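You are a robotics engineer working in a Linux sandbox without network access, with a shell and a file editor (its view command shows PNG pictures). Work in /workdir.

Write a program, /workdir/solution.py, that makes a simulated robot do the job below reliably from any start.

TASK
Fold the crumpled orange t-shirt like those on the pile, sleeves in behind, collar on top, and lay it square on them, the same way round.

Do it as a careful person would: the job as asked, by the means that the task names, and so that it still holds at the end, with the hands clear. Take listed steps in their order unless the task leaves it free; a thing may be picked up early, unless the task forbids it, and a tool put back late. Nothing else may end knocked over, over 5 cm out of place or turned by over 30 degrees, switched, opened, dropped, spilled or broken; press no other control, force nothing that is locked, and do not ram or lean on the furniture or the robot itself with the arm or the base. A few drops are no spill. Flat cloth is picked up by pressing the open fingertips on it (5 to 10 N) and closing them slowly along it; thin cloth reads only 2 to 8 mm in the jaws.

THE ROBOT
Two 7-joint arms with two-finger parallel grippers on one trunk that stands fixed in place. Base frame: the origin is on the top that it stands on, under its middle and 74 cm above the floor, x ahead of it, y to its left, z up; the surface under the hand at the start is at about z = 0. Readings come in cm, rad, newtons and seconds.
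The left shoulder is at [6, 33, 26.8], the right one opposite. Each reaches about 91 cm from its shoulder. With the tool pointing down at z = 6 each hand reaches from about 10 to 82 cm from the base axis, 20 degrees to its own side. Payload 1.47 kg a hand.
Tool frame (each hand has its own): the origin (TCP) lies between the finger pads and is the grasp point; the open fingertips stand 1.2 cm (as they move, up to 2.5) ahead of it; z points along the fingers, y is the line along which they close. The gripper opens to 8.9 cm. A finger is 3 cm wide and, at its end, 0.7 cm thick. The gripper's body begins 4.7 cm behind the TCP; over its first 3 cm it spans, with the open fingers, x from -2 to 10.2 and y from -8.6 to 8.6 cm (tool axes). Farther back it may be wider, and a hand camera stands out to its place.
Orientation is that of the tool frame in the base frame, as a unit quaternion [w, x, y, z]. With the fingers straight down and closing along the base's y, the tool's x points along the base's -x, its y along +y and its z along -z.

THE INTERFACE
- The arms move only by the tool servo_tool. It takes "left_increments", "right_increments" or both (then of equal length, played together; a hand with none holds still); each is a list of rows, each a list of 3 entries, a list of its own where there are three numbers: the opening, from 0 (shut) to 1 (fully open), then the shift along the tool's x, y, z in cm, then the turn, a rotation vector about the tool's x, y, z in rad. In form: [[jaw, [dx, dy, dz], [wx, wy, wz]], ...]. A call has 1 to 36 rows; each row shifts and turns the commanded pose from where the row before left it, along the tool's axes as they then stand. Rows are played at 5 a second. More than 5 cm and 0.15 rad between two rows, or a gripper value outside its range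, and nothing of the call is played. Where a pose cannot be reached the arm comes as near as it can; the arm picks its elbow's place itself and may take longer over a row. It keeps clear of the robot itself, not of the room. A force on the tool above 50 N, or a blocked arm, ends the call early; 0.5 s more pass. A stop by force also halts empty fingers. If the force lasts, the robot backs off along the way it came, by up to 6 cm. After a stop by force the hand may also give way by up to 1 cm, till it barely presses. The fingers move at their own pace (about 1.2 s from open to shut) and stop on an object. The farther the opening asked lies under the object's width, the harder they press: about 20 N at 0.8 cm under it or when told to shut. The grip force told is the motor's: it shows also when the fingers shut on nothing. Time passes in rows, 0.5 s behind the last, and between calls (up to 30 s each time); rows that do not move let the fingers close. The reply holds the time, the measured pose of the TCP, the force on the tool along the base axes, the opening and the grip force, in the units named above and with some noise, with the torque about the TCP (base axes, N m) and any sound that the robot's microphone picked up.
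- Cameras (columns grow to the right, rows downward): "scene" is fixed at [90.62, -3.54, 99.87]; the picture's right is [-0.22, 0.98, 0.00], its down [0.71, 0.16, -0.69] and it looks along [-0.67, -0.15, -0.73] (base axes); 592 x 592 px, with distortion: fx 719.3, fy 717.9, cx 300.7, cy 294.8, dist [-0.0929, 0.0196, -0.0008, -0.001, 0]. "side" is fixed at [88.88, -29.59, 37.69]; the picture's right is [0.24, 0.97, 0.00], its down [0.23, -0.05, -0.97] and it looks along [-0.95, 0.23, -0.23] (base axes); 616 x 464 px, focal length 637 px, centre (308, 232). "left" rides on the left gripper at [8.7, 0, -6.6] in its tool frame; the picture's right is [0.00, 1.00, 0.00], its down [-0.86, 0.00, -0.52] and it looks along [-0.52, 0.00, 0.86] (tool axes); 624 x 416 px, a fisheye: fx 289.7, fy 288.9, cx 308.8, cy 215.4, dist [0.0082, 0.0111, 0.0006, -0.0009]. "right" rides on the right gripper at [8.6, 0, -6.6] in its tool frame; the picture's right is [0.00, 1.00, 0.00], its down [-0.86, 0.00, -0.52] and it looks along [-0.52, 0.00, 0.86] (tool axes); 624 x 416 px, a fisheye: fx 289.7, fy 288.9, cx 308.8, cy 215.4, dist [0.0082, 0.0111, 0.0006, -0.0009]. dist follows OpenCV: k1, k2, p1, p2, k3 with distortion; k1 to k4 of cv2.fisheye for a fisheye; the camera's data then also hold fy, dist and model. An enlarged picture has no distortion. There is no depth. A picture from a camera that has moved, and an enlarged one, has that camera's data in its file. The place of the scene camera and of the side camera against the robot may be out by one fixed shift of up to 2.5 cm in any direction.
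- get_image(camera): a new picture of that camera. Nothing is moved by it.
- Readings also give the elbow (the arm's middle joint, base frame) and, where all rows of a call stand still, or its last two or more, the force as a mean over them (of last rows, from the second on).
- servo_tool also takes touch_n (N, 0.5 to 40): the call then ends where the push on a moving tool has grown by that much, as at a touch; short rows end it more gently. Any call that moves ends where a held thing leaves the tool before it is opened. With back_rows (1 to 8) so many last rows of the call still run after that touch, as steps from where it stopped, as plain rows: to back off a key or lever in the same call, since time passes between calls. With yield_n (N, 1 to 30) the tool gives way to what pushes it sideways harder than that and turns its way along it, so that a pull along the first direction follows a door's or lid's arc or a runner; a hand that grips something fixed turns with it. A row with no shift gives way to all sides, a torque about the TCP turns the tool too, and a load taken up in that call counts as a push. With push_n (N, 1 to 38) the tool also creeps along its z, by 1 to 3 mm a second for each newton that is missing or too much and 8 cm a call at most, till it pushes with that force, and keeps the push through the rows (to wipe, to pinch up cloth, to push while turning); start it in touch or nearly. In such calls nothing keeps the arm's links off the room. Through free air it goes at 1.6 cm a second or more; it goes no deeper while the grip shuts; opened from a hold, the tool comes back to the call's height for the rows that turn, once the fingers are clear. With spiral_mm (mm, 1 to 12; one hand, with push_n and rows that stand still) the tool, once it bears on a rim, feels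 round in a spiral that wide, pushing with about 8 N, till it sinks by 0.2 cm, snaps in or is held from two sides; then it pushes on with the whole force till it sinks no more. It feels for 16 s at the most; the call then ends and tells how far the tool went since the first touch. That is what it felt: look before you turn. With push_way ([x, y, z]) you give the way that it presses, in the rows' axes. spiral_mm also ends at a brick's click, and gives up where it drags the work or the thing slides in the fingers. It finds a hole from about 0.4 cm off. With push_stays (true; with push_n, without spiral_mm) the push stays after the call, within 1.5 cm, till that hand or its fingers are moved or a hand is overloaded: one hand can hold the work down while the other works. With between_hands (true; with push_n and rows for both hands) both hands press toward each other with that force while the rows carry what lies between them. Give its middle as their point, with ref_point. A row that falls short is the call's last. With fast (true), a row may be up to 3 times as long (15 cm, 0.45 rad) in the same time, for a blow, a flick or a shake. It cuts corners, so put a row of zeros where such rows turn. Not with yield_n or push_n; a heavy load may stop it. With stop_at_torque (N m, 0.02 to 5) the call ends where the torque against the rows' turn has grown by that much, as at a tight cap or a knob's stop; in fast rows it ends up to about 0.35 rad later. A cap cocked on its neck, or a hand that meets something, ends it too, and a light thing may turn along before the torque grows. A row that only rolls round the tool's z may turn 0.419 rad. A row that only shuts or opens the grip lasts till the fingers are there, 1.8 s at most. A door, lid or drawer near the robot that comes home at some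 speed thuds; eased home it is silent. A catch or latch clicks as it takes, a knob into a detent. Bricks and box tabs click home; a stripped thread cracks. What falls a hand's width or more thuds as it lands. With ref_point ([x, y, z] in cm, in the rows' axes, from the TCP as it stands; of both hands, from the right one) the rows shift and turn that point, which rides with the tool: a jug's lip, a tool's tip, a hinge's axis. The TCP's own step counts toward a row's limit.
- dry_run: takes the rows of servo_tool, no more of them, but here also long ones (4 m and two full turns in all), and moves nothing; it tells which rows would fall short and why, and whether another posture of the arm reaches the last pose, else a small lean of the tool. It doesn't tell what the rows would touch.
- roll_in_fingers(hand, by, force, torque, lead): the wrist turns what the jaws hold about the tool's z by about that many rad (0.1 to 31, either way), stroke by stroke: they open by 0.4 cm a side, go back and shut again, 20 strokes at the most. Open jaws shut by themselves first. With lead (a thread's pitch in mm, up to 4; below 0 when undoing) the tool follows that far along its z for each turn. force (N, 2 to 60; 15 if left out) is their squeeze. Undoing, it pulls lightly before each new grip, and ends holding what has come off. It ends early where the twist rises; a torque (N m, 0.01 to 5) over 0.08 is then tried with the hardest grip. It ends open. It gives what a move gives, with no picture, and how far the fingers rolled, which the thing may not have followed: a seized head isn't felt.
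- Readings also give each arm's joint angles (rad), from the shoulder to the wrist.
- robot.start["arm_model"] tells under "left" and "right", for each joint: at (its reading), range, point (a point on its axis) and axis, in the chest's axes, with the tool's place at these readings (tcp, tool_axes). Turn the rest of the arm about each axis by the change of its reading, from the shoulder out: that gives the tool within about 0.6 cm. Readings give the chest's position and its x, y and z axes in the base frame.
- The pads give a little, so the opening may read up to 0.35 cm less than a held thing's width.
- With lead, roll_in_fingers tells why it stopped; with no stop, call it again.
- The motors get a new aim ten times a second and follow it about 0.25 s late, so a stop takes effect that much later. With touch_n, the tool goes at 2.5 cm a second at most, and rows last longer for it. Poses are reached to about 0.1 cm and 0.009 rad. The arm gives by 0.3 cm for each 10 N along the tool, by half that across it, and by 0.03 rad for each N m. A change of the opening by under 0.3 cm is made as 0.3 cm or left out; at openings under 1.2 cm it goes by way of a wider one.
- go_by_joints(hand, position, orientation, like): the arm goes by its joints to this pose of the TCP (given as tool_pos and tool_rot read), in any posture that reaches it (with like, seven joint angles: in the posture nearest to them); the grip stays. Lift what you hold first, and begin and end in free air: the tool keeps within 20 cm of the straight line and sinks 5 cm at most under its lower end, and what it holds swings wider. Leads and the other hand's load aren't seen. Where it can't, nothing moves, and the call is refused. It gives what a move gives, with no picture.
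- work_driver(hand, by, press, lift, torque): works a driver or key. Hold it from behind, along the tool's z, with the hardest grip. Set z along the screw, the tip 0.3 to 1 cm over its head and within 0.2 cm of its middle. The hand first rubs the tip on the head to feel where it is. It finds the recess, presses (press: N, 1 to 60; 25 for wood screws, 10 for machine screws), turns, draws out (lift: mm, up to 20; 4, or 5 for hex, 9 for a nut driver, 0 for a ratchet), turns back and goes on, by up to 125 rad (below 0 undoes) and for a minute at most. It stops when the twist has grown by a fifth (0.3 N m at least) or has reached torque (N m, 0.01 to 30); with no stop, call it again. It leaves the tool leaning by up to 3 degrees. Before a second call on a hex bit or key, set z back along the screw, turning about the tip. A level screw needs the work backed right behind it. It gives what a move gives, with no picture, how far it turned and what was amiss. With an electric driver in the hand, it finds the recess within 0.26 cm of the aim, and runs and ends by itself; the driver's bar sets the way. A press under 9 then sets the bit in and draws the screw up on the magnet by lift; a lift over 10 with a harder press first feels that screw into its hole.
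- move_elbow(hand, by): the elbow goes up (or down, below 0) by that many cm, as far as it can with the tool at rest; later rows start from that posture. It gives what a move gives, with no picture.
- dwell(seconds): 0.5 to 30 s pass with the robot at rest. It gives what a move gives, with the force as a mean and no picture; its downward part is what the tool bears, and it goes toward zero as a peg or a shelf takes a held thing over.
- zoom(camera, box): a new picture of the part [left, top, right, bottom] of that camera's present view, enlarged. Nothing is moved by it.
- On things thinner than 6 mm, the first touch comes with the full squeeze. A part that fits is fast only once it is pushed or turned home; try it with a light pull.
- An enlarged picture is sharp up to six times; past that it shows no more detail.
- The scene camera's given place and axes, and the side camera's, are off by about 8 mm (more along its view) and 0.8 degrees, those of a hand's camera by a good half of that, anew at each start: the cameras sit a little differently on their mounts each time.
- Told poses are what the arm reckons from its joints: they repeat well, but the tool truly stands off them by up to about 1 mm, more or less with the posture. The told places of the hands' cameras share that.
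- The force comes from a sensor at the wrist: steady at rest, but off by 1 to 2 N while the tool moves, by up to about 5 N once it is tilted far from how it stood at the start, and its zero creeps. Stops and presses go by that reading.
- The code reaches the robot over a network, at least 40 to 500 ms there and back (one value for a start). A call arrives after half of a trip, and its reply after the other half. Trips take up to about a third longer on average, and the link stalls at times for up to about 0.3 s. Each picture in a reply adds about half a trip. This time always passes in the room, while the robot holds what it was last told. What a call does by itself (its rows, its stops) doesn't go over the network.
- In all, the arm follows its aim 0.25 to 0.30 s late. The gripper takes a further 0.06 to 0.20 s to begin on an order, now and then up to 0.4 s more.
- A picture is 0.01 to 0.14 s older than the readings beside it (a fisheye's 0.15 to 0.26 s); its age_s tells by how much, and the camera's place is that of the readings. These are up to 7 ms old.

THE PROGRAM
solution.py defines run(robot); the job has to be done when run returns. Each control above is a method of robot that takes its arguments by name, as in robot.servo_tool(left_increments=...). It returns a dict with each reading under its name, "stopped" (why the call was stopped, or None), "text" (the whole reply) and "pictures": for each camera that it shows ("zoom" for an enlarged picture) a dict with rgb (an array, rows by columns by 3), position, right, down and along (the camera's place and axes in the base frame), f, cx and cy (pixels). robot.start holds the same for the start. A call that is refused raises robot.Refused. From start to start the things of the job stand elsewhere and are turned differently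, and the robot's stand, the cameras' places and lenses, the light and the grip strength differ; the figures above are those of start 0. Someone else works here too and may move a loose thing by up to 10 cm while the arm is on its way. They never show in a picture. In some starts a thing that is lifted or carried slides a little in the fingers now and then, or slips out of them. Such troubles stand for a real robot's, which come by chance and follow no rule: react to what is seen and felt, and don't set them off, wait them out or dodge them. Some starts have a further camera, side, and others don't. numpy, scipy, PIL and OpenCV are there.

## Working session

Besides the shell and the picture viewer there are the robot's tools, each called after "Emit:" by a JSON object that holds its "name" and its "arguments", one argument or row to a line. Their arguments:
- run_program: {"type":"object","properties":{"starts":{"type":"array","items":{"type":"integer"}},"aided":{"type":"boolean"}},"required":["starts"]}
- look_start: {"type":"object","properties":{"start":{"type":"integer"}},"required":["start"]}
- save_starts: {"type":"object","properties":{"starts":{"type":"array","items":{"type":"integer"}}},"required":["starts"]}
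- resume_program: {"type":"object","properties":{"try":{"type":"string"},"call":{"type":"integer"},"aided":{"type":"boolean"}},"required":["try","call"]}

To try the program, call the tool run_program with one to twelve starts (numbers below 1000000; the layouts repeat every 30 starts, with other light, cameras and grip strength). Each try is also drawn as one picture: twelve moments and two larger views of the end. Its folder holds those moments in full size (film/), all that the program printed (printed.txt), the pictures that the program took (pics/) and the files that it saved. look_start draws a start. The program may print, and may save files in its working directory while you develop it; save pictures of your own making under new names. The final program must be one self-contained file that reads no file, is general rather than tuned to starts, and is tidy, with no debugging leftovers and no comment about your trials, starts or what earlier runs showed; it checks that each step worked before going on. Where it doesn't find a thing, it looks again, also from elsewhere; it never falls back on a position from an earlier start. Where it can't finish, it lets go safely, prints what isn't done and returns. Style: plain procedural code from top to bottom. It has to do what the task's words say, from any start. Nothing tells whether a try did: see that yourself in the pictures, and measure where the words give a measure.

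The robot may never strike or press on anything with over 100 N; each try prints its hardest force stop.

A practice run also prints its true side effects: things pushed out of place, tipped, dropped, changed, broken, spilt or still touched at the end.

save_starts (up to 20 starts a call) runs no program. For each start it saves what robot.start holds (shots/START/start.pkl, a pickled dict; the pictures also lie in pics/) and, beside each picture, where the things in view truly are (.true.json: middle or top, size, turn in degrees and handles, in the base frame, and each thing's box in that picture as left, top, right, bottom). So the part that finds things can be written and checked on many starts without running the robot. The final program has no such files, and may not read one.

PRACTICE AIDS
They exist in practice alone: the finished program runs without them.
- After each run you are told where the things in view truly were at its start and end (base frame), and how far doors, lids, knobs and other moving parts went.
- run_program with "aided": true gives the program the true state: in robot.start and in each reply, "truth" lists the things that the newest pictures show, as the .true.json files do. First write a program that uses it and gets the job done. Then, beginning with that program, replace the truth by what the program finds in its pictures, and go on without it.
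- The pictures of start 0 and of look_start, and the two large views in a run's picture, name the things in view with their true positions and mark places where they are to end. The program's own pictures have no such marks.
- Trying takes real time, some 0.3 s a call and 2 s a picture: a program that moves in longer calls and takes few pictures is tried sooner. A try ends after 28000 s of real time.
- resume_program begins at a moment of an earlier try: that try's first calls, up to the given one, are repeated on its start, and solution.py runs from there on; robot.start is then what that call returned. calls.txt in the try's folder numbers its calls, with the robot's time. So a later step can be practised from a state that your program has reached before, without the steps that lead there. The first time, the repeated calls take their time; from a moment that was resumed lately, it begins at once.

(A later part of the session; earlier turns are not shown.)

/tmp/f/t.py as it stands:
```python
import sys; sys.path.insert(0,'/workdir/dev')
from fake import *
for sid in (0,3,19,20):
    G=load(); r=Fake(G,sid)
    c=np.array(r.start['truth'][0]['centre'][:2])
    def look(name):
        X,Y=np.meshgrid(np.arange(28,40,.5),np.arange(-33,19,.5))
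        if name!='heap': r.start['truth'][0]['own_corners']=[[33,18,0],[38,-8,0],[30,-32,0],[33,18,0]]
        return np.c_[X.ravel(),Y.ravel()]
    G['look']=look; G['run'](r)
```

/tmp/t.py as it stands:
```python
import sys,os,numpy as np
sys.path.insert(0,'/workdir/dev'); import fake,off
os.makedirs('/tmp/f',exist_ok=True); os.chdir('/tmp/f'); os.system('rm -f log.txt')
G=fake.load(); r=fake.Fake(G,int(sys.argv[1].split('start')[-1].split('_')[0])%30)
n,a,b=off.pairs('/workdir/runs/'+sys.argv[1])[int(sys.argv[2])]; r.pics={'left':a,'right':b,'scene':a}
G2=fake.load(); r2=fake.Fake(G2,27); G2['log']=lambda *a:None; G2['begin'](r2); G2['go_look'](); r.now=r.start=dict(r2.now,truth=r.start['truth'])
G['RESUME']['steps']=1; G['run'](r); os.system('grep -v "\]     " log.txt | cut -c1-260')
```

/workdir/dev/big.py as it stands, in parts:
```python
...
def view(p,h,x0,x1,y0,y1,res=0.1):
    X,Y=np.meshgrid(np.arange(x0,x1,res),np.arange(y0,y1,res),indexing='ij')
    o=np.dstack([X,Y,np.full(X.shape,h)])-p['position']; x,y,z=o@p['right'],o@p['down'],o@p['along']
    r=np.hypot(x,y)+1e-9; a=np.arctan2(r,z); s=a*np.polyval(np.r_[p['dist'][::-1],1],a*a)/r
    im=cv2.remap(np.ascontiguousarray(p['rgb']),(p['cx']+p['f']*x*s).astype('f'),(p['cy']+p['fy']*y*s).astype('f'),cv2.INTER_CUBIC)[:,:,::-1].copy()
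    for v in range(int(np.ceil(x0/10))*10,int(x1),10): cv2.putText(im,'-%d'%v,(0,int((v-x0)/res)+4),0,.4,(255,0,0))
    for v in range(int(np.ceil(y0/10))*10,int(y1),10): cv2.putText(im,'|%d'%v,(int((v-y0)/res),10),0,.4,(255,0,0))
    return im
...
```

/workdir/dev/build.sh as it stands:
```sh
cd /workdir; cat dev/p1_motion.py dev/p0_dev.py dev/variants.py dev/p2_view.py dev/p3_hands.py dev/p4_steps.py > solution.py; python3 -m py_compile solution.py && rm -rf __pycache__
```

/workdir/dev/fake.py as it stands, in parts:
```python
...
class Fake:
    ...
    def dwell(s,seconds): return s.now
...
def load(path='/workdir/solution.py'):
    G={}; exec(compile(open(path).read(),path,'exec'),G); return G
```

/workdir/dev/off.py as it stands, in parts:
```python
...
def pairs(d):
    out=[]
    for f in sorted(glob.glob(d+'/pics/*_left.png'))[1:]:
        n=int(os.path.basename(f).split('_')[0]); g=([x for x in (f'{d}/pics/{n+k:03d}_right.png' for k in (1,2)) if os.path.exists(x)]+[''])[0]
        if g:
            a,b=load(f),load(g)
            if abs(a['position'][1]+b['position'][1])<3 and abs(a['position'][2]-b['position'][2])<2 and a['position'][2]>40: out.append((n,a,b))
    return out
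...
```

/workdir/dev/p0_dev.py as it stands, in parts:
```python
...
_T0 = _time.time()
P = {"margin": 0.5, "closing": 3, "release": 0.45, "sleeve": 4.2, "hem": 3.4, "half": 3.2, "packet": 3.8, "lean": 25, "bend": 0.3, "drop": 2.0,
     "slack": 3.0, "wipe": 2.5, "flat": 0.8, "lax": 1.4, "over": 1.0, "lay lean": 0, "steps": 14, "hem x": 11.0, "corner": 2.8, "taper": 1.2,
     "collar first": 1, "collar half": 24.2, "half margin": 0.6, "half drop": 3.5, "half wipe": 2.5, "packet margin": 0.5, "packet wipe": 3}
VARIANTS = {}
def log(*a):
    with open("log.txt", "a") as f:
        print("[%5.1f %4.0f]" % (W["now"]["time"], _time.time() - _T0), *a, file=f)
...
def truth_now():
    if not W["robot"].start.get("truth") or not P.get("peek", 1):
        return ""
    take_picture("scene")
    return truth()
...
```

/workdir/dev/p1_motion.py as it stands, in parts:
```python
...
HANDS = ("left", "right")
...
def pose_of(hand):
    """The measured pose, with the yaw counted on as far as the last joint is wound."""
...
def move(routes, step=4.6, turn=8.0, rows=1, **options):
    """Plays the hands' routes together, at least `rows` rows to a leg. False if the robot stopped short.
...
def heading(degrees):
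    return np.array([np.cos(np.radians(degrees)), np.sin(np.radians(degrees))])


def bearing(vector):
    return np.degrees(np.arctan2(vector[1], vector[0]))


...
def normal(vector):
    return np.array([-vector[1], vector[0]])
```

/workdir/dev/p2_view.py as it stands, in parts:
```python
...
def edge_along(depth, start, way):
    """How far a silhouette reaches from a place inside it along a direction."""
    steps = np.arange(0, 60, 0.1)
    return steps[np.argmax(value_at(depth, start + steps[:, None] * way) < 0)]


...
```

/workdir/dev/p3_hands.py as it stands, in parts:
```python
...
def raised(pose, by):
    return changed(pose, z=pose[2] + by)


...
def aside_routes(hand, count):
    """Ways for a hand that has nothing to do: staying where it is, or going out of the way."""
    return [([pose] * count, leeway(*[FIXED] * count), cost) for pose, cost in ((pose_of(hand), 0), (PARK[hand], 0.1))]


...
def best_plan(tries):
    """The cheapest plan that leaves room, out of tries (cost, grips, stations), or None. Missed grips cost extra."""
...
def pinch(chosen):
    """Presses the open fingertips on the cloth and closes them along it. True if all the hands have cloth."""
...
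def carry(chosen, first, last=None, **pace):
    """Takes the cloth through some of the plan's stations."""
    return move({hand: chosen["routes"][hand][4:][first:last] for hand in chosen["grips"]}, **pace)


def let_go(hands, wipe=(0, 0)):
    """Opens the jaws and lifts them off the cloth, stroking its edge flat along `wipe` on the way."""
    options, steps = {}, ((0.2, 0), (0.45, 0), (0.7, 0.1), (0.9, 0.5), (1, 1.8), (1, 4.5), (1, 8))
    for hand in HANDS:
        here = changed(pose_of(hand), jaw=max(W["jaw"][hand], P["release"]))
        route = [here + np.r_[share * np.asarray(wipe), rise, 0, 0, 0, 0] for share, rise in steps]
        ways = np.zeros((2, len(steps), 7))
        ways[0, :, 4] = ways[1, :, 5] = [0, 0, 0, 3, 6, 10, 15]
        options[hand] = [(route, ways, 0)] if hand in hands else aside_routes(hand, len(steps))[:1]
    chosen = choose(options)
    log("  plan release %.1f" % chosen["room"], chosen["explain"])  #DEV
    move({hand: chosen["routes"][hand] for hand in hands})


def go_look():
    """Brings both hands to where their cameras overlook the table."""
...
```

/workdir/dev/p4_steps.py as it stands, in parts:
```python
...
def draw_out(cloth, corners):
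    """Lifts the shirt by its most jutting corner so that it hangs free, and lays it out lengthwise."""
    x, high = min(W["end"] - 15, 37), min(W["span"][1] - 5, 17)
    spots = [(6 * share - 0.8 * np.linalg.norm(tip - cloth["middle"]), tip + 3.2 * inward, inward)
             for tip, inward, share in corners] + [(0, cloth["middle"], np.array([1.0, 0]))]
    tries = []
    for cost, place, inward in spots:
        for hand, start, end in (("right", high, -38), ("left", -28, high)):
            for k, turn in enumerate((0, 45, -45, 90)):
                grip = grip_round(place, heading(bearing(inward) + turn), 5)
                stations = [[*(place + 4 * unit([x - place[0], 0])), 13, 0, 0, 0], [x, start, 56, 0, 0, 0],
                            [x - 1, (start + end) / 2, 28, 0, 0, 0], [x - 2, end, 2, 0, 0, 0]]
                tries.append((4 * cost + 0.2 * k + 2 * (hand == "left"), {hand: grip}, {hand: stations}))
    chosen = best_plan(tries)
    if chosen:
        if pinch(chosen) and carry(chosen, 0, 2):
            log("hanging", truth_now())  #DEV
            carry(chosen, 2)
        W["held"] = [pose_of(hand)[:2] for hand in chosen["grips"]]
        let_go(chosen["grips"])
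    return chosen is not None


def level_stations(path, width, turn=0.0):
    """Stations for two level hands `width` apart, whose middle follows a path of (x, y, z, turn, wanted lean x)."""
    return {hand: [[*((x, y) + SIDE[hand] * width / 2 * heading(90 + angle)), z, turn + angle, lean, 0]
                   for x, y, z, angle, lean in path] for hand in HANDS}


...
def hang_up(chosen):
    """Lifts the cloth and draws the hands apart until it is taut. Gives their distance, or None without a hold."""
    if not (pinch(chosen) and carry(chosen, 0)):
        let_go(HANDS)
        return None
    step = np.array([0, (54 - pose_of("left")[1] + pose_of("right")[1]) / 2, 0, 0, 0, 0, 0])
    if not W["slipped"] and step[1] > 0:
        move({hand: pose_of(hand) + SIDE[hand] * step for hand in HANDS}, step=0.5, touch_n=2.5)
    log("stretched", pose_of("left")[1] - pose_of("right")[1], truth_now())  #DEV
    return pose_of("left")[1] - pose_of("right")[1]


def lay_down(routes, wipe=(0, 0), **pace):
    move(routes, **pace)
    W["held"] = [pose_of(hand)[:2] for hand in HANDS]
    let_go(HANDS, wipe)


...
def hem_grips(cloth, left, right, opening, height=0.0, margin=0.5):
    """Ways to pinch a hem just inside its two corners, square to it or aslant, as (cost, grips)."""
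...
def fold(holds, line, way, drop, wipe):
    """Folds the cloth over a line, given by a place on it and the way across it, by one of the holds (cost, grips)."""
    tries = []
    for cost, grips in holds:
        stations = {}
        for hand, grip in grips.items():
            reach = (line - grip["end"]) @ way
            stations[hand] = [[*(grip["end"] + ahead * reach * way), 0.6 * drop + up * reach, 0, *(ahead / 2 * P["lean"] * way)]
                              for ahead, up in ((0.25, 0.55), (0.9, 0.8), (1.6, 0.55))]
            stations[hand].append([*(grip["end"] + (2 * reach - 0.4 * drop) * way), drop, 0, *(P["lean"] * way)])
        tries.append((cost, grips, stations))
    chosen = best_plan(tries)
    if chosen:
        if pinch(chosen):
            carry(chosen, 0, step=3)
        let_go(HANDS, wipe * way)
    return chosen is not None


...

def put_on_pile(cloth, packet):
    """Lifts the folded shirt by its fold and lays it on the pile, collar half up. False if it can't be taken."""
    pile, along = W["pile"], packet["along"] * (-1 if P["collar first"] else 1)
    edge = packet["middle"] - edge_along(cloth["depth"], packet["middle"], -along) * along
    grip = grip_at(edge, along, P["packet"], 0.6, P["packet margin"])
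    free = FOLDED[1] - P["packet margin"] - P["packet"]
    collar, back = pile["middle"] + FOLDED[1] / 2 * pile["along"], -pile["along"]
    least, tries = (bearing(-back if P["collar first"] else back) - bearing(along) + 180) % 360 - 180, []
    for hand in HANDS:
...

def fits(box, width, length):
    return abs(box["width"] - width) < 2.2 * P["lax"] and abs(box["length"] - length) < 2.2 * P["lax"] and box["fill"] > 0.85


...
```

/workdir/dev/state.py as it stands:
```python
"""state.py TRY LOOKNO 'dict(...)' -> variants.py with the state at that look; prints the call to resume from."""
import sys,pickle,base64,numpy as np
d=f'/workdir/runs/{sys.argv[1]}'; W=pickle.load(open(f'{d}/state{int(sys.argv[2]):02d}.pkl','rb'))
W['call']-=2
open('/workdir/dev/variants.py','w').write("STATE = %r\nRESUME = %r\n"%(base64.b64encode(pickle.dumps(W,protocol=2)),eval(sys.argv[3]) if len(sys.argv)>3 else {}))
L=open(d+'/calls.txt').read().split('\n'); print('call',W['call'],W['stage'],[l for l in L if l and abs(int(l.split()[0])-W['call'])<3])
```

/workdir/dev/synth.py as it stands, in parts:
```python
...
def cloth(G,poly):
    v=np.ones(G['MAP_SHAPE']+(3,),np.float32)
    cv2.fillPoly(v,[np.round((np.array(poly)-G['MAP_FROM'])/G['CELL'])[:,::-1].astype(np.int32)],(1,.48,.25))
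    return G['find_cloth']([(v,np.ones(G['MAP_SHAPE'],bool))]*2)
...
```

```bash
cd /workdir; cat dev/big.py; python3 - <<'EOF'
from PIL import Image
ims=[Image.open(f'runs/010_start27/pics/{n}.png') for n in ('150_left','154_left','141_scene','145_scene')]
W=Image.new('RGB',(1248,416+592))
W.paste(ims[0],(0,0));W.paste(ims[1],(624,0));W.paste(ims[2],(0,416));W.paste(ims[3],(624,416))
W.save('dev/b.png')
EOF
```

```text
"""big.py TRY n1 n2 ... : enlarged top views of hand pictures (numbers in pics/) -> dev/a.png"""
import sys,glob,cv2,numpy as np
sys.path.insert(0,'/workdir/dev'); from cam import load
def view(p,h,x0,x1,y0,y1,res=0.1):
    X,Y=np.meshgrid(np.arange(x0,x1,res),np.arange(y0,y1,res),indexing='ij')
    o=np.dstack([X,Y,np.full(X.shape,h)])-p['position']; x,y,z=o@p['right'],o@p['down'],o@p['along']
    r=np.hypot(x,y)+1e-9; a=np.arctan2(r,z); s=a*np.polyval(np.r_[p['dist'][::-1],1],a*a)/r
    im=cv2.remap(np.ascontiguousarray(p['rgb']),(p['cx']+p['f']*x*s).astype('f'),(p['cy']+p['fy']*y*s).astype('f'),cv2.INTER_CUBIC)[:,:,::-1].copy()
    for v in range(int(np.ceil(x0/10))*10,int(x1),10): cv2.putText(im,'-%d'%v,(0,int((v-x0)/res)+4),0,.4,(255,0,0))
    for v in range(int(np.ceil(y0/10))*10,int(y1),10): cv2.putText(im,'|%d'%v,(int((v-y0)/res),10),0,.4,(255,0,0))
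    return im
if __name__=='__main__':
    d='/workdir/runs/'+sys.argv[1]
    cv2.imwrite('/workdir/dev/a.png',np.hstack([view(load(glob.glob(f'{d}/pics/{int(n):03d}_*.png')[0]),1.5,4,58,-28,18) for n in sys.argv[2:]]))
```

View /workdir/dev/b.png

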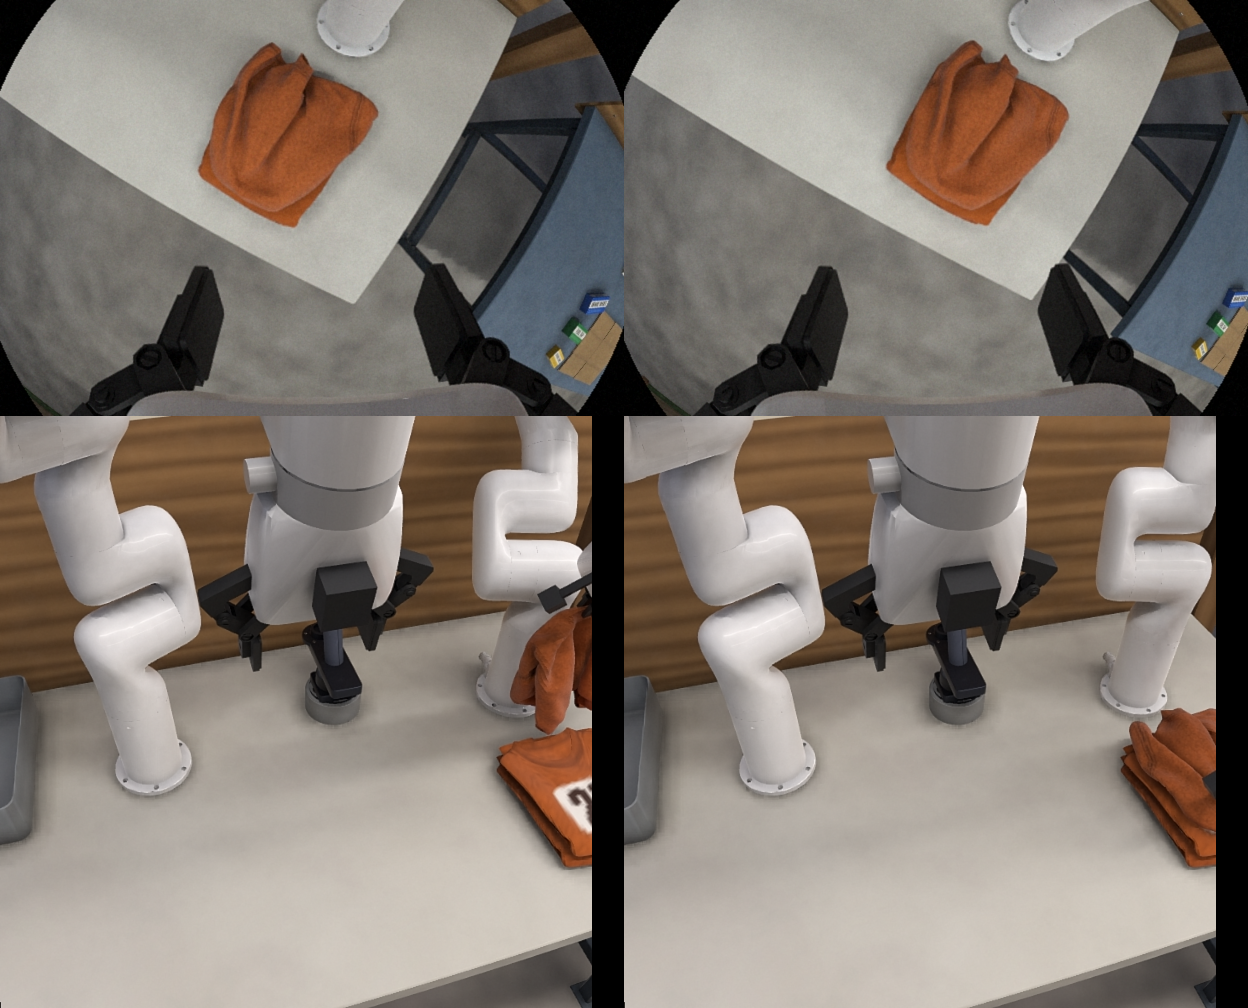

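View /workdir/runs/011_start27/film.png

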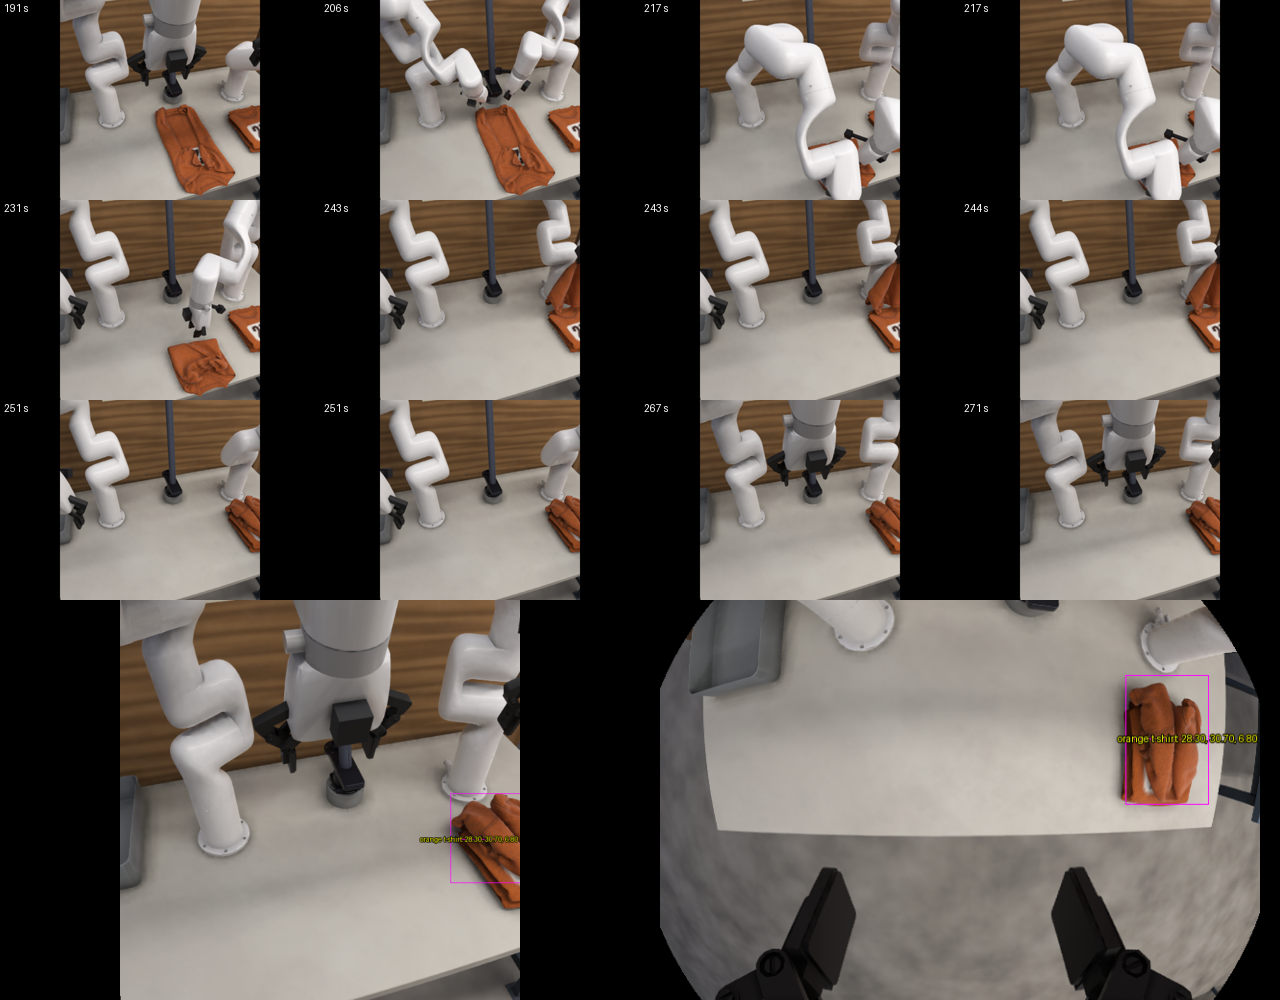

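```bash
cd /workdir; python3 - <<'EOF'
import sys,glob,cv2,numpy as np
sys.path.insert(0,'dev'); from big import view; from cam import load
a=[view(load(glob.glob(f'runs/010_start27/pics/{n}_*.png')[0]),2.5,0,32,-19,13,0.1) for n in (132,133)]
print(sorted(glob.glob('runs/011_start27/pics/*.png')))
fs=sorted(glob.glob('runs/011_start27/pics/*.png'))
b=[view(load(f),2.5,24,56,-16,16,0.1) for f in fs[2:4]]
c=[cv2.resize(cv2.imread('runs/010_start27/film/06_221s.png')[260:460,260:500],(384,320),interpolation=cv2.INTER_CUBIC),cv2.resize(cv2.imread('runs/011_start27/film/04_231s.png')[392:592,260:500],(384,320),interpolation=cv2.INTER_CUBIC)]
cv2.imwrite('dev/a.png',np.vstack([np.hstack(a+[c[0]]),np.hstack(b+[c[1]])]))
EOF
grep -v "\]     " runs/011_start27/log.txt | cut -c1-400
```

```text
['runs/011_start27/pics/119_right.png', 'runs/011_start27/pics/121_left.png', 'runs/011_start27/pics/122_right.png', 'runs/011_start27/pics/133_left.png', 'runs/011_start27/pics/134_right.png', 'runs/011_start27/pics/143_scene.png', 'runs/011_start27/pics/144_scene.png', 'runs/011_start27/pics/147_scene.png', 'runs/011_start27/pics/153_left.png', 'runs/011_start27/pics/157_left.png']
[196.4   11] P {'margin': 0.5, 'closing': 3, 'release': 0.45, 'sleeve': 4.2, 'hem': 3.4, 'half': 3.6, 'packet': 3.9, 'lean': 25, 'bend': 0.3, 'drop': 2.0, 'slack': 3.0, 'wipe': 2.5, 'flat': 0.8, 'lax': 1.4, 'over': 1.0, 'lay lean': 45, 'steps': 2, 'hem x': 11.0, 'corner': 2.8, 'taper': 1.2, 'collar first': 0, 'collar half': 24.2, 'half margin': -0.9, 'half drop': 3.5, 'half wipe': 3.5, 'packet mar
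[196.4   11]   back 5.0 it0 bend 0.0 
[198.3   20] LOOK 1 both_sides area 861 print 14 call 90 {'middle': [29.72, -1.42], 'along': [1.0, 0.08], 'width': 22.07, 'length': 43.74, 'fill': 0.89} {'own_corners': [[12.4, 1.2, 2.4], [10.7, -7.5, 2.0], [40.7, -3.5, 1.5], [43.3, 3.3, 2.5]], 'neck': [50.8, 0.3, 0.2], 'top_z': 5.2, 'lies_open': 0.49, 'centre': [29.8, -1.6, 0.9]}
[198.3   21]   plan ['left', 'right'] room -3.1 cost 13.0 it3 bend 7.5 Lmast 0.4@2 Lwalls 1.0@2 Rself 1.4@2 Rmast 1.6@2 Rwalls 0.1@1 = -3.1@4 tilts [0, 7]
[198.3   22]   plan ['left', 'right'] room -2.6 cost 13.5 it3 bend 11.4 Lmast 1.5@2 Lwalls 1.6@1 Rself 0.3@2 Rmast -1.2@2 Rwalls -1.0@1 = -2.6@7 tilts [14, 2]
[198.3   24]   plan ['left', 'right'] room 1.0 cost 8.0 it7 bend 20.9 Rjoints 1.7@2 Rself 1.0@2 tilts [28, 17]
[217.4  115]   plan release 2.7 it0 bend 0.0 
[220.0  138]   back 4.2 it0 bend 0.0 
[224.2  148] LOOK 2 halved area 428 print 0 call 100 {'middle': [41.0, -0.65], 'along': [-0.03, 1.0], 'width': 21.55, 'length': 22.42, 'fill': 0.89} {'own_corners': [[42.7, 2.3, 3.8], [46.0, -3.8, 1.6], [41.0, -3.4, 0.9], [44.2, 2.8, 1.6]], 'neck': [51.0, 0.0, 0.2], 'top_z': 6.2, 'lies_open': 0.25, 'centre': [39.8, -1.0, 1.5]}
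[224.2  148]   plan ['left'] room 2.5 cost 1.4 it1 bend 0.2  tilts [0]
[242.7  251] over pile {'own_corners': [[18.3, 36.4, 5.7], [23.4, 25.9, 4.6], [14.4, 23.4, 4.4], [15.6, 35.7, 10.2]], 'neck': [23.6, 35.6, 10.8], 'top_z': 31.7, 'lies_open': 0.11, 'centre': [17.9, 31.3, 16.4]}
[250.7  318] on pile {'own_corners': [[18.1, 36.0, 4.1], [24.4, 26.3, 4.8], [17.6, 21.8, 4.0], [19.2, 34.8, 8.6]], 'neck': [22.1, 33.4, 4.8], 'top_z': 13.5, 'lies_open': 0.19, 'centre': [27.4, 30.6, 6.9]}
[250.7  318]   plan release 5.0 it0 bend 0.0 
[253.7  340]   back 5.0 it0 bend 0.0 
[259.7  350]   pile look 5.0 it0 bend 0.0  [33. 40. 37. 30. 14.  8.  1.]
[268.4  364] pile None
[268.4  364]   back 5.0 it0 bend 0.0 
```

```bash
cd /workdir; python3 - <<'EOF'
import sys,glob,cv2,numpy as np
sys.path.insert(0,'dev'); from big import view; from cam import load
a=[view(load(glob.glob(f'runs/010_start27/pics/{n}_*.png')[0]),2.5,0,32,-19,13,0.1) for n in (132,133)]
b=[view(load(glob.glob(f'runs/011_start27/pics/{n}_*.png')[0]),2.5,24,56,-16,16,0.1) for n in (133,134)]
c=[cv2.resize(cv2.imread('runs/010_start27/film/06_221s.png')[260:460,260:500],(384,320),interpolation=cv2.INTER_CUBIC),cv2.resize(cv2.imread('runs/011_start27/film/04_231s.png')[392:592,260:500],(384,320),interpolation=cv2.INTER_CUBIC)]
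cv2.imwrite('dev/a.png',np.vstack([np.hstack(a+[c[0]]),np.hstack(b+[c[1]])]))
EOF
```

```text
(no output)
```

View /workdir/dev/a.png

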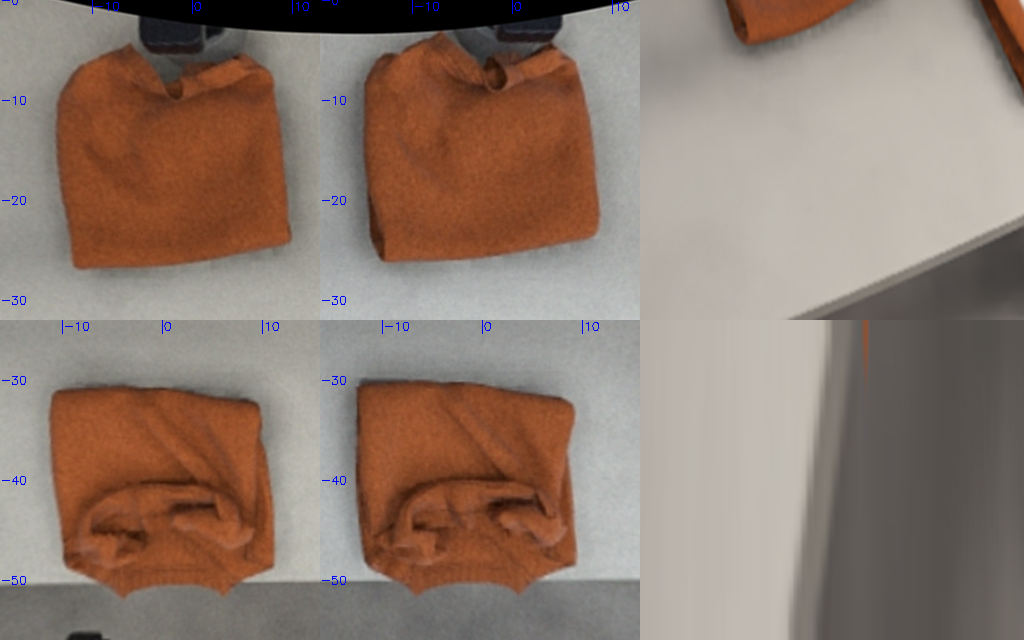

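```bash
cd /workdir; cat dev/fake.py; cat runs/010_start27/calls.txt | sed -n 85,125p | cut -c1-100; python3 - <<'EOF'
import json
print(open('/workdir/dev/piles.json').read()[:3000])
EOF
```

```text
"""Kinematic stand-in for the robot, to shake out errors before a real try."""
import pickle, sys, json, os, numpy as np
from scipy.spatial.transform import Rotation as Rot
class Fake:
    class Refused(Exception): pass
    def __init__(s,G,sid):
        s.G=G; s.start=pickle.load(open(f'/workdir/shots/{sid}/start.pkl','rb'))
        s.start['truth']=json.load(open(f'/workdir/shots/{sid}/pics/000_scene.true.json'))['things']; s.now=dict(s.start); s.pics=None
    def servo_tool(s,**k):
        G=s.G; n=dict(s.now)
        if 'touch_n' in k:
            n_=int(np.clip(31.9-(G['pose_of']('left')[1]-G['pose_of']('right')[1]),2,5)); k={a:(b[:n_] if a.endswith('ments') else b) for a,b in k.items()}
        for h in G['HANDS']:
            rows=k.get(h+'_increments')
            if not rows: continue
            assert len(rows)<=36
            p=np.array(n[h+'_tool_pos'],float); r=Rot.from_quat(np.roll(n[h+'_tool_rot'],-1)); path=[]
            for j,d,w in rows:
                f=3 if k.get('fast') else 1
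                assert np.linalg.norm(d)<=5*f and np.linalg.norm(w)<=0.15*f+1e-9 and 0<=j<=1,(d,w,j)
                p=p+r.apply(d); r=r*Rot.from_rotvec(w)
                up=r.apply([0,0,-1]); lean=up[:2]/max(np.hypot(*up[:2]),1e-9)*np.degrees(np.arccos(np.clip(up[2],-1,1)))
                a=Rot.from_rotvec(np.radians([lean[1],-lean[0],0])).apply(r.apply([0,1,0]))
                path.append(np.r_[p+r.apply([0,0,2.45]),np.degrees(np.arctan2(-a[0],a[1])),lean,j])
            q,miss=G['follow'](h,np.array(n[h+'_joint angles']),np.array(path)[None])
            s.worst=max(getattr(s,'worst',0),miss.max()); n[h+'_joint angles']=q[0,-1].tolist(); n[h+'_tool_pos']=p.tolist(); n[h+'_tool_rot']=np.roll(r.as_quat(),1).tolist(); n[h+'_finger_gap']=max(0.35,8.88*j); T=len(rows)*0.2+0.7
        n['time']+=T; n['text']=''; n['stopped']='touch' if 'touch_n' in k else None; s.now=n; return n
    def go_by_joints(s,hand,position,orientation,like):
        G=s.G; n=dict(s.now); q,_=G['follow'](hand,np.array(like,float),np.tile(G['LOOK'][hand],(1,4,1))); n[hand+'_joint angles']=q[0,-1].tolist(); n[hand+'_tool_pos']=position; n[hand+'_tool_rot']=orientation; s.now=n; return n
    def dwell(s,seconds): return s.now
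    def get_image(s,camera):
        return dict(s.now,pictures=s.pics or s.start['pictures'],truth=s.start['truth'])
def load(path='/workdir/solution.py'):
    G={}; exec(compile(open(path).read(),path,'exec'),G); return G
85 187.6 s servo_tool
86 191.2 s servo_tool
87 195.2 s go_by_joints
88 196.8 s servo_tool
89 197.2 s get_image
90 198.0 s get_image
91 204.1 s servo_tool
92 205.7 s servo_tool
93 207.3 s servo_tool
94 209.5 s servo_tool
95 214.3 s servo_tool
96 216.8 s servo_tool
97 219.6 s servo_tool
98 221.2 s go_by_joints
99 224.0 s go_by_joints
100 224.5 s get_image
101 225.2 s get_image
102 228.2 s servo_tool
103 229.8 s servo_tool
104 231.4 s servo_tool
105 233.5 s servo_tool
106 238.5 s servo_tool
107 240.1 s dwell
108 240.6 s get_image
109 241.3 s get_image
110 245.1 s servo_tool
111 247.7 s servo_tool
112 248.2 s get_image
113 250.8 s servo_tool
114 253.4 s servo_tool
115 255.9 s servo_tool
116 257.4 s dwell
117 257.9 s get_image
118 260.3 s servo_tool
119 261.9 s dwell
120 262.4 s get_image
121 265.1 s servo_tool
{"0": [30.7, 32.1, 91.0], "1": [30.7, 32.1, 91.0], "2": [30.7, 32.1, 91.0], "3": [30.7, 32.1, 91], "4": [9.3, -52.1, -89.0], "5": null, "6": [14.3, -57.1, -89.0], "7": [30.7, 32.1, 91], "8": [30.7, 32.1, 91], "9": [14.2, -57.1, -89.0], "10": [30.7, 32.1, 91.0], "11": [9.3, -52.1, -89.0], "12": null, "13": [30.7, 42.1, 91.0], "14": [30.7, 42.1, 91.0], "15": [30.7, 42.1, 91.0], "16": [30.7, 42.1, 91.0], "17": [9.2, -52.1, -89.0], "18": [14.3, -57.1, -89.0], "19": [14.3, -52.1, -89.0], "20": [14.2, -57.1, -89.0], "21": [30.7, 32.1, 91.0], "22": [9.3, -52.1, -89.0], "23": [30.7, 32.1, 91.0], "24": [30.7, 42.1, 91.0], "25": [14.3, -57.1, -89.0], "26": [30.7, 42.1, 91.0], "27": [30.7, 32.1, 91], "28": [30.7, 32.1, 91.0], "29": [30.7, 42.1, 91.0]}
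```

```bash
cd /workdir; python3 - <<'EOF'
s=open('dev/p4_steps.py').read()
a=s.index('def put_on_pile'); b=s.index('def fits(')
s=s[:a]+'''def moving_tries(cloth, packet, fold_at, along, level, top):
    """Tries at taking the folded shirt by the ends of its fold and laying it with the fold at a place.

    `along` is the way from there to the collar; it touches down at the height `level` and ends at `top`."""
    edge = packet["middle"] - edge_along(cloth["depth"], packet["middle"], -packet["along"]) * packet["along"]
    least, tries = (bearing(along) - bearing(packet["along"]) + 180) % 360 - 180, []
    for sign in (1, -1):
        out, last = sign * packet["width"] / 2 * normal(packet["along"]), bearing(sign * along)
        for cost, grips in hem_grips(cloth, edge + out, edge - out, P["packet"], 0.6, P["packet margin"]) if abs(last) < 110 else ():
            cost = P["slant cost"][int(round(cost * 30))]  #DEV
            left, right = (grips[hand]["end"] for hand in HANDS)
            start, width = (left + right) / 2, np.linalg.norm(left - right) + P["taut"]
            inset = (start - edge) @ packet["along"]
            free, end = packet["length"] - inset, fold_at + inset * along
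            hang, over = start + 0.6 * free * packet["along"], end + (free + P["over"]) * along
            hang[0] = max(hang[0], 26)
            for turn in (least, least - 360 * np.sign(least))[:1 + (abs(least) > 120)]:
                first, high = last - turn, max(level, top) + free + 4
                path = [(*(start + 0.1 * free * packet["along"]), 0.55 * free, first, 0), (*hang, high, first + 0.1 * turn, 0),
                        (34, (hang[1] + over[1]) / 2, high, first + 0.6 * turn, 0), (*over, level + free + 3.5, last, 0),
                        (*(end + 0.85 * free * along), level + 3.5 + 0.8 * free, last, 0),
                        (*(end + 0.4 * free * along), top + 3 + 0.4 * free, last, 0), (*end, top + 3, last, 0)]
                tries.append((cost + abs(turn) / 180, grips, level_stations(path, width, -first)))
    return tries


def move_packet(chosen):
    """Carries the folded shirt as planned, sets it down and strokes its corners out. False if it slipped."""
    if pinch(chosen) and carry(chosen, 0, 4, step=4):
        W["now"] = W["robot"].dwell(seconds=0.6)
        log("over pile", truth_now())  #DEV
        if carry(chosen, 4, step=2.5):
            move({hand: raised(pose_of(hand), -2.5) for hand in HANDS}, step=0.5, touch_n=2)
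            log("on pile", truth_now())  #DEV
    turned = {hand: pose_of(hand)[3] - chosen["routes"][hand][3][3] for hand in HANDS}
    let_go({hand: -P["packet wipe"] * heading(bearing(chosen["grips"][hand]["way"]) + turned[hand]) for hand in HANDS})


def put_on_pile(cloth, packet):
    """Lays the folded shirt on the pile. False if it can't be taken."""
    pile, packet = W["pile"], dict(packet, along=-packet["along"])
    fold_at = pile["middle"] - (packet["length"] + pile["length"]) / 4 * pile["along"]
    chosen = best_plan(moving_tries(cloth, packet, fold_at, pile["along"], pile["top"], pile["top"]))
    if chosen:
        move_packet(chosen)
    return chosen is not None


'''+s[b:]
s=s.replace('''        let_go(chosen["grips"])
''','''        let_go(dict.fromkeys(chosen["grips"], (0, 0)))
''').replace("        let_go(HANDS)\n","        let_go(dict.fromkeys(HANDS, (0, 0)))\n").replace("let_go(HANDS, wipe)","let_go(dict.fromkeys(HANDS, wipe))").replace("let_go(HANDS, wipe * way)","let_go(dict.fromkeys(HANDS, wipe * way))")
open('dev/p4_steps.py','w').write(s)
s=open('dev/p3_hands.py').read()
s=s.replace('''def let_go(hands, wipe=(0, 0)):
    """Opens the jaws and lifts them off the cloth, stroking its edge flat along `wipe` on the way."""''','''def let_go(wipes):
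    """Opens the jaws of some hands and lifts them off the cloth, each stroking its edge flat along a vector."""''')
s=s.replace("share * np.asarray(wipe), rise","share * np.asarray(wipes.get(hand, (0, 0))), rise").replace("if hand in hands else aside_routes(hand, len(steps))[:1]","if hand in wipes else aside_routes(hand, len(steps))[:1]").replace('''    move({hand: chosen["routes"][hand] for hand in hands})


def go_look''','''    move({hand: chosen["routes"][hand] for hand in wipes})


def go_look''')
open('dev/p3_hands.py','w').write(s)
s=open('dev/p0_dev.py').read()
s=s.replace('"packet wipe": 3}','"packet wipe": 3,\n     "slant cost": {0: 2, 30: 0, 55: 2}, "taut": 0.3}').replace('"packet": 3.8','"packet": 3.0')
open('dev/p0_dev.py','w').write(s)
EOF
python3 dev/state.py 010_start27 2 "{'any face':1,'steps':1,'force':1,'pile look':0,'end look':0}"; sh dev/build.sh; timeout 300 python3 /tmp/t.py 010_start27 1 2>&1 | tail -30;  timeout 500 python3 dev/synth.py f A32 A42 2>&1 | grep -A8 fold2
```

```text
call 99 halved ['97 219.6 s servo_tool', '98 221.2 s go_by_joints', '99 224.0 s go_by_joints', '100 224.5 s get_image', '101 225.2 s get_image']
/tmp/t.py:7: SyntaxWarning: invalid escape sequence '\]'
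  G['RESUME']['steps']=1; G['run'](r); os.system('grep -v "\]     " log.txt | cut -c1-260')
Traceback (most recent call last):
  File "/tmp/t.py", line 5, in <module>
    n,a,b=off.pairs('/workdir/runs/'+sys.argv[1])[int(sys.argv[2])]; r.pics={'left':a,'right':b,'scene':a}
          ~~~~~~~~~~~~~~~~~~~~~~~~~~~~~~~~~~~~~~~^^^^^^^^^^^^^^^^^^
IndexError: list index out of range
   fold2 False halved cpu 0.7 sim 19.3 miss 0.0
        plan ['left', 'right'] room 2.5 cost 2.4 it6 bend 10.5  tilts [9, 13]
        plan release 3.5 it0 bend 0.0 
   fold3 True halved cpu 1.0 sim 28.5 miss 0.1
A42 (np.float64(-45.0), np.float64(30.5))
        hems [(np.float64(0.5), [11.0, 16.0], [11.0, -16.0]), (np.float64(3.3), [42.0, -24.0], [11.0, -16.0])] corners [([42.0, 24.0], np.float64(0.29)), ([11.0, -16.0], np.float64(0.29)), ([11.0, 16.0], np.float64(0.29)), ([42.0, -24.0], np.float64(0.3)), ([34.0, -20.0], np.float64(0.37)), ([34.0, 20.0], np.float64(0.37))]
        flat? area 1480 length 42.1 sleeves [24.4 24.1] left [16.6 16.7 16.7 16.7 16.7 16.7 16.7 16.7 16.7 17.9 16.7] right [16.7 16.7 16.7 16.7 16.7 16.7 16.7 16.6 16.6 17.8 16.6]
        plan ['left', 'right'] room 2.9 cost 0.2 it1 bend 0.2  tilts [0, 0]
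        plan release 2.7 it0 bend 0.0 
--
   fold2 False halved cpu 0.5 sim 19.1 miss 0.0
        plan ['left', 'right'] room 2.2 cost 2.6 it2 bend 9.5 = 2.2@3 tilts [12, 1]
        plan release 3.6 it0 bend 0.0 
   fold3 True halved cpu 1.2 sim 28.5 miss 0.1
```

```bash
cd /workdir; cat dev/off.py; sed -i 's/^import sys,os,numpy as np/import sys,os,numpy as np,warnings/; s/grep -v "\\]     "/grep -v "]     "/' /tmp/t.py; cp /tmp/t.py dev/t.py; python3 -c "
import sys; sys.path.insert(0,'dev'); import off
print([p[0] for p in off.pairs('/workdir/runs/010_start27')])"
```

```text
"""Offline look at the LOOK pictures of earlier tries."""
import sys,glob,json,cv2,numpy as np,time,os
sys.path.insert(0,'/workdir/dev')
from cam import load
def lib(*parts):
    G={}
    for p in parts or ('p1_motion','p2_view'): exec(compile(open(f'/workdir/dev/{p}.py').read(),p,'exec'),G)
    return G
def pairs(d):
    out=[]
    for f in sorted(glob.glob(d+'/pics/*_left.png'))[1:]:
        n=int(os.path.basename(f).split('_')[0]); g=([x for x in (f'{d}/pics/{n+k:03d}_right.png' for k in (1,2)) if os.path.exists(x)]+[''])[0]
        if g:
            a,b=load(f),load(g)
            if abs(a['position'][1]+b['position'][1])<3 and abs(a['position'][2]-b['position'][2])<2 and a['position'][2]>40: out.append((n,a,b))
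    return out
def pile(G,sid):
    t=json.load(open('/workdir/dev/piles.json'))[str(sid%30)] or [9,-55,-89]
    return {'middle':np.array(t[:2]),'along':np.array([-1.,0])*np.sign(t[1]),'width':21.5,'length':24.4,'top':4.1}
def draw(G,views,cloth,sides,corners=(),text=''):
    im=np.clip(np.minimum(views[0][0],9)*0.5+views[1][0]*0.5,0,1.3)*190
    im=np.ascontiguousarray(im.astype(np.uint8)[:,:,::-1])
    px=lambda p:tuple(int(round(v)) for v in ((np.asarray(p)-G['MAP_FROM'])/G['CELL'])[::-1])
    if cloth:
        for p in cloth['outline'][::2]: im[px(p)[1],px(p)[0]]=(0,255,255)
    for s,c in zip(sides[:1],((255,0,0),(0,160,0))):
        for p in s['places']: cv2.circle(im,px(p),1,c,-1)
    for t,i,_ in corners: cv2.line(im,px(t),px(t+3*i),(0,255,0),1)
    im=im[100:350,165:455].copy()
    for i,l in enumerate(text.split('\n')): cv2.putText(im,l,(3,12+13*i),0,0.42,(200,0,0),1)
    return im
def sheet(ims,cols=6):
    while len(ims)%cols: ims.append(ims[0]*0)
    cv2.imwrite('/workdir/dev/a.png',np.vstack([np.hstack(ims[i:i+cols]) for i in range(0,len(ims),cols)]))
if __name__=='__main__':
    G=lib(); W=G['W']; ims=[]
    for d in sorted(glob.glob(f'/workdir/runs/{sys.argv[1]}*'),key=lambda d:int(d.split('start')[-1].split('_')[0])):
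        sid=int(d.split('start')[-1].split('_')[0]); W['pile']=pile(G,sid)
        for i,(n,a,b) in enumerate(pairs(d)):
            t0=time.time(); views=[G['top_view'](p,0.5) for p in (a,b)]
            if i==0:
                W['end'],W['board']=G['find_table_end'](views); print(sid,W['end'],W['board']); continue
            c=G['find_cloth'](views); s=G['match_sides'](c); k=G['find_corners'](c)
            ims.append(draw(G,views,c,s,k,'%d/%d a%d p%d c%.2f\n%s'%(sid,n,c['area'],c['print'],s[0]['cost'],s[0]['misses'].round(1))))
    print(time.time()-t0); sheet(ims)
[132]
```

```bash
cd /workdir; timeout 300 python3 dev/t.py 010_start27 0 2>&1 | tail -30
```

```text
/workdir/solution.py:582: RuntimeWarning: invalid value encountered in scalar divide
  rise = (marks[0]["middle"] - marks[1]["middle"]) @ (rays[1] - rays[0]) / np.sum((rays[1] - rays[0]) ** 2)
numpy/_core/fromnumeric.py:3860: RuntimeWarning: Mean of empty slice.
  return _methods._mean(a, axis=axis, dtype=dtype,
numpy/_core/_methods.py:144: RuntimeWarning: invalid value encountered in divide
  ret = ret.dtype.type(ret / rcount)
numpy/_core/_methods.py:136: RuntimeWarning: invalid value encountered in divide
  ret = um.true_divide(
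[  6.3    0]   back 5.0 it0 bend 0.0 
[  7.6    0] LOOK 1 halved area 464 print 0 call 102 {'middle': [14.41, -2.71], 'along': [-0.09, 1.0], 'width': 22.83, 'length': 23.38, 'fill': 0.87} {'own_corners': [[35.8, -6.4, 0.6], [33.9, -11.4, 0.2], [29.3, -6.3, 0.1], [33.0, -23.9, 0.7]], 'neck': [27.3,
[  7.6    1]   plan ['left', 'right'] room 2.1 cost 3.9 it8 bend 19.5 = 2.1@3 tilts [17, 11]
[  7.6    2]   plan ['left', 'right'] room 2.7 cost 4.9 it7 bend 22.2  tilts [18, 13]
[  7.6    2]   plan ['left', 'right'] room 2.5 cost 3.6 it2 bend 4.5  tilts [8, 2]
[ 20.1    2] over pile {'own_corners': [[35.8, -6.4, 0.6], [33.9, -11.4, 0.2], [29.3, -6.3, 0.1], [33.0, -23.9, 0.7]], 'neck': [27.3, -13.9, 0.2], 'top_z': 8.0, 'lies_open': 0.2, 'centre': [30.7, -9.5, 2.6]}
[ 25.1    2] on pile {'own_corners': [[35.8, -6.4, 0.6], [33.9, -11.4, 0.2], [29.3, -6.3, 0.1], [33.0, -23.9, 0.7]], 'neck': [27.3, -13.9, 0.2], 'top_z': 8.0, 'lies_open': 0.2, 'centre': [30.7, -9.5, 2.6]}
[ 25.1    2]   plan release 4.0 it0 bend 0.0 
[ 27.2    2]   back 3.1 it0 bend 0.0 
[ 30.1    2]   pile look 5.0 it0 bend 0.0  [33. 40. 37. 30. 14.  8.  1.]
[ 32.7    2] pile None
[ 32.7    2]   back 5.0 it0 bend 0.0 
```

Emit:
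{"name": "resume_program", "arguments": {
  "try": "010_start27",
  "call": 99,
  "aided": true
}}

```text
start 27: the program ran to its end; ended at 275 s after 24 calls; force stops 0; side effects: none; picture: runs/012_start27/film.png
truly, at the start (base frame, cm): orange t-shirt middle [30.7, -9.5, 2.6], its own corners (two of the hem, then the upper outer ends) [[35.8, -6.4, 0.6], [33.9, -11.4, 0.2], [29.3, -6.3, 0.1], [33.0, -23.9, 0.7]], the middle of its top edge [27.3, -13.9, 0.2], 20% lying open
truly, at the end (base frame, cm): orange t-shirt middle [28.9, 31.5, 5.2], its own corners (two of the hem, then the upper outer ends) [[20.0, 39.0, 5.1], [21.3, 20.6, 1.1], [23.5, 23.7, 5.6], [21.1, 39.1, 6.7]], the middle of its top edge [18.7, 32.3, 4.1], 32% lying open
```

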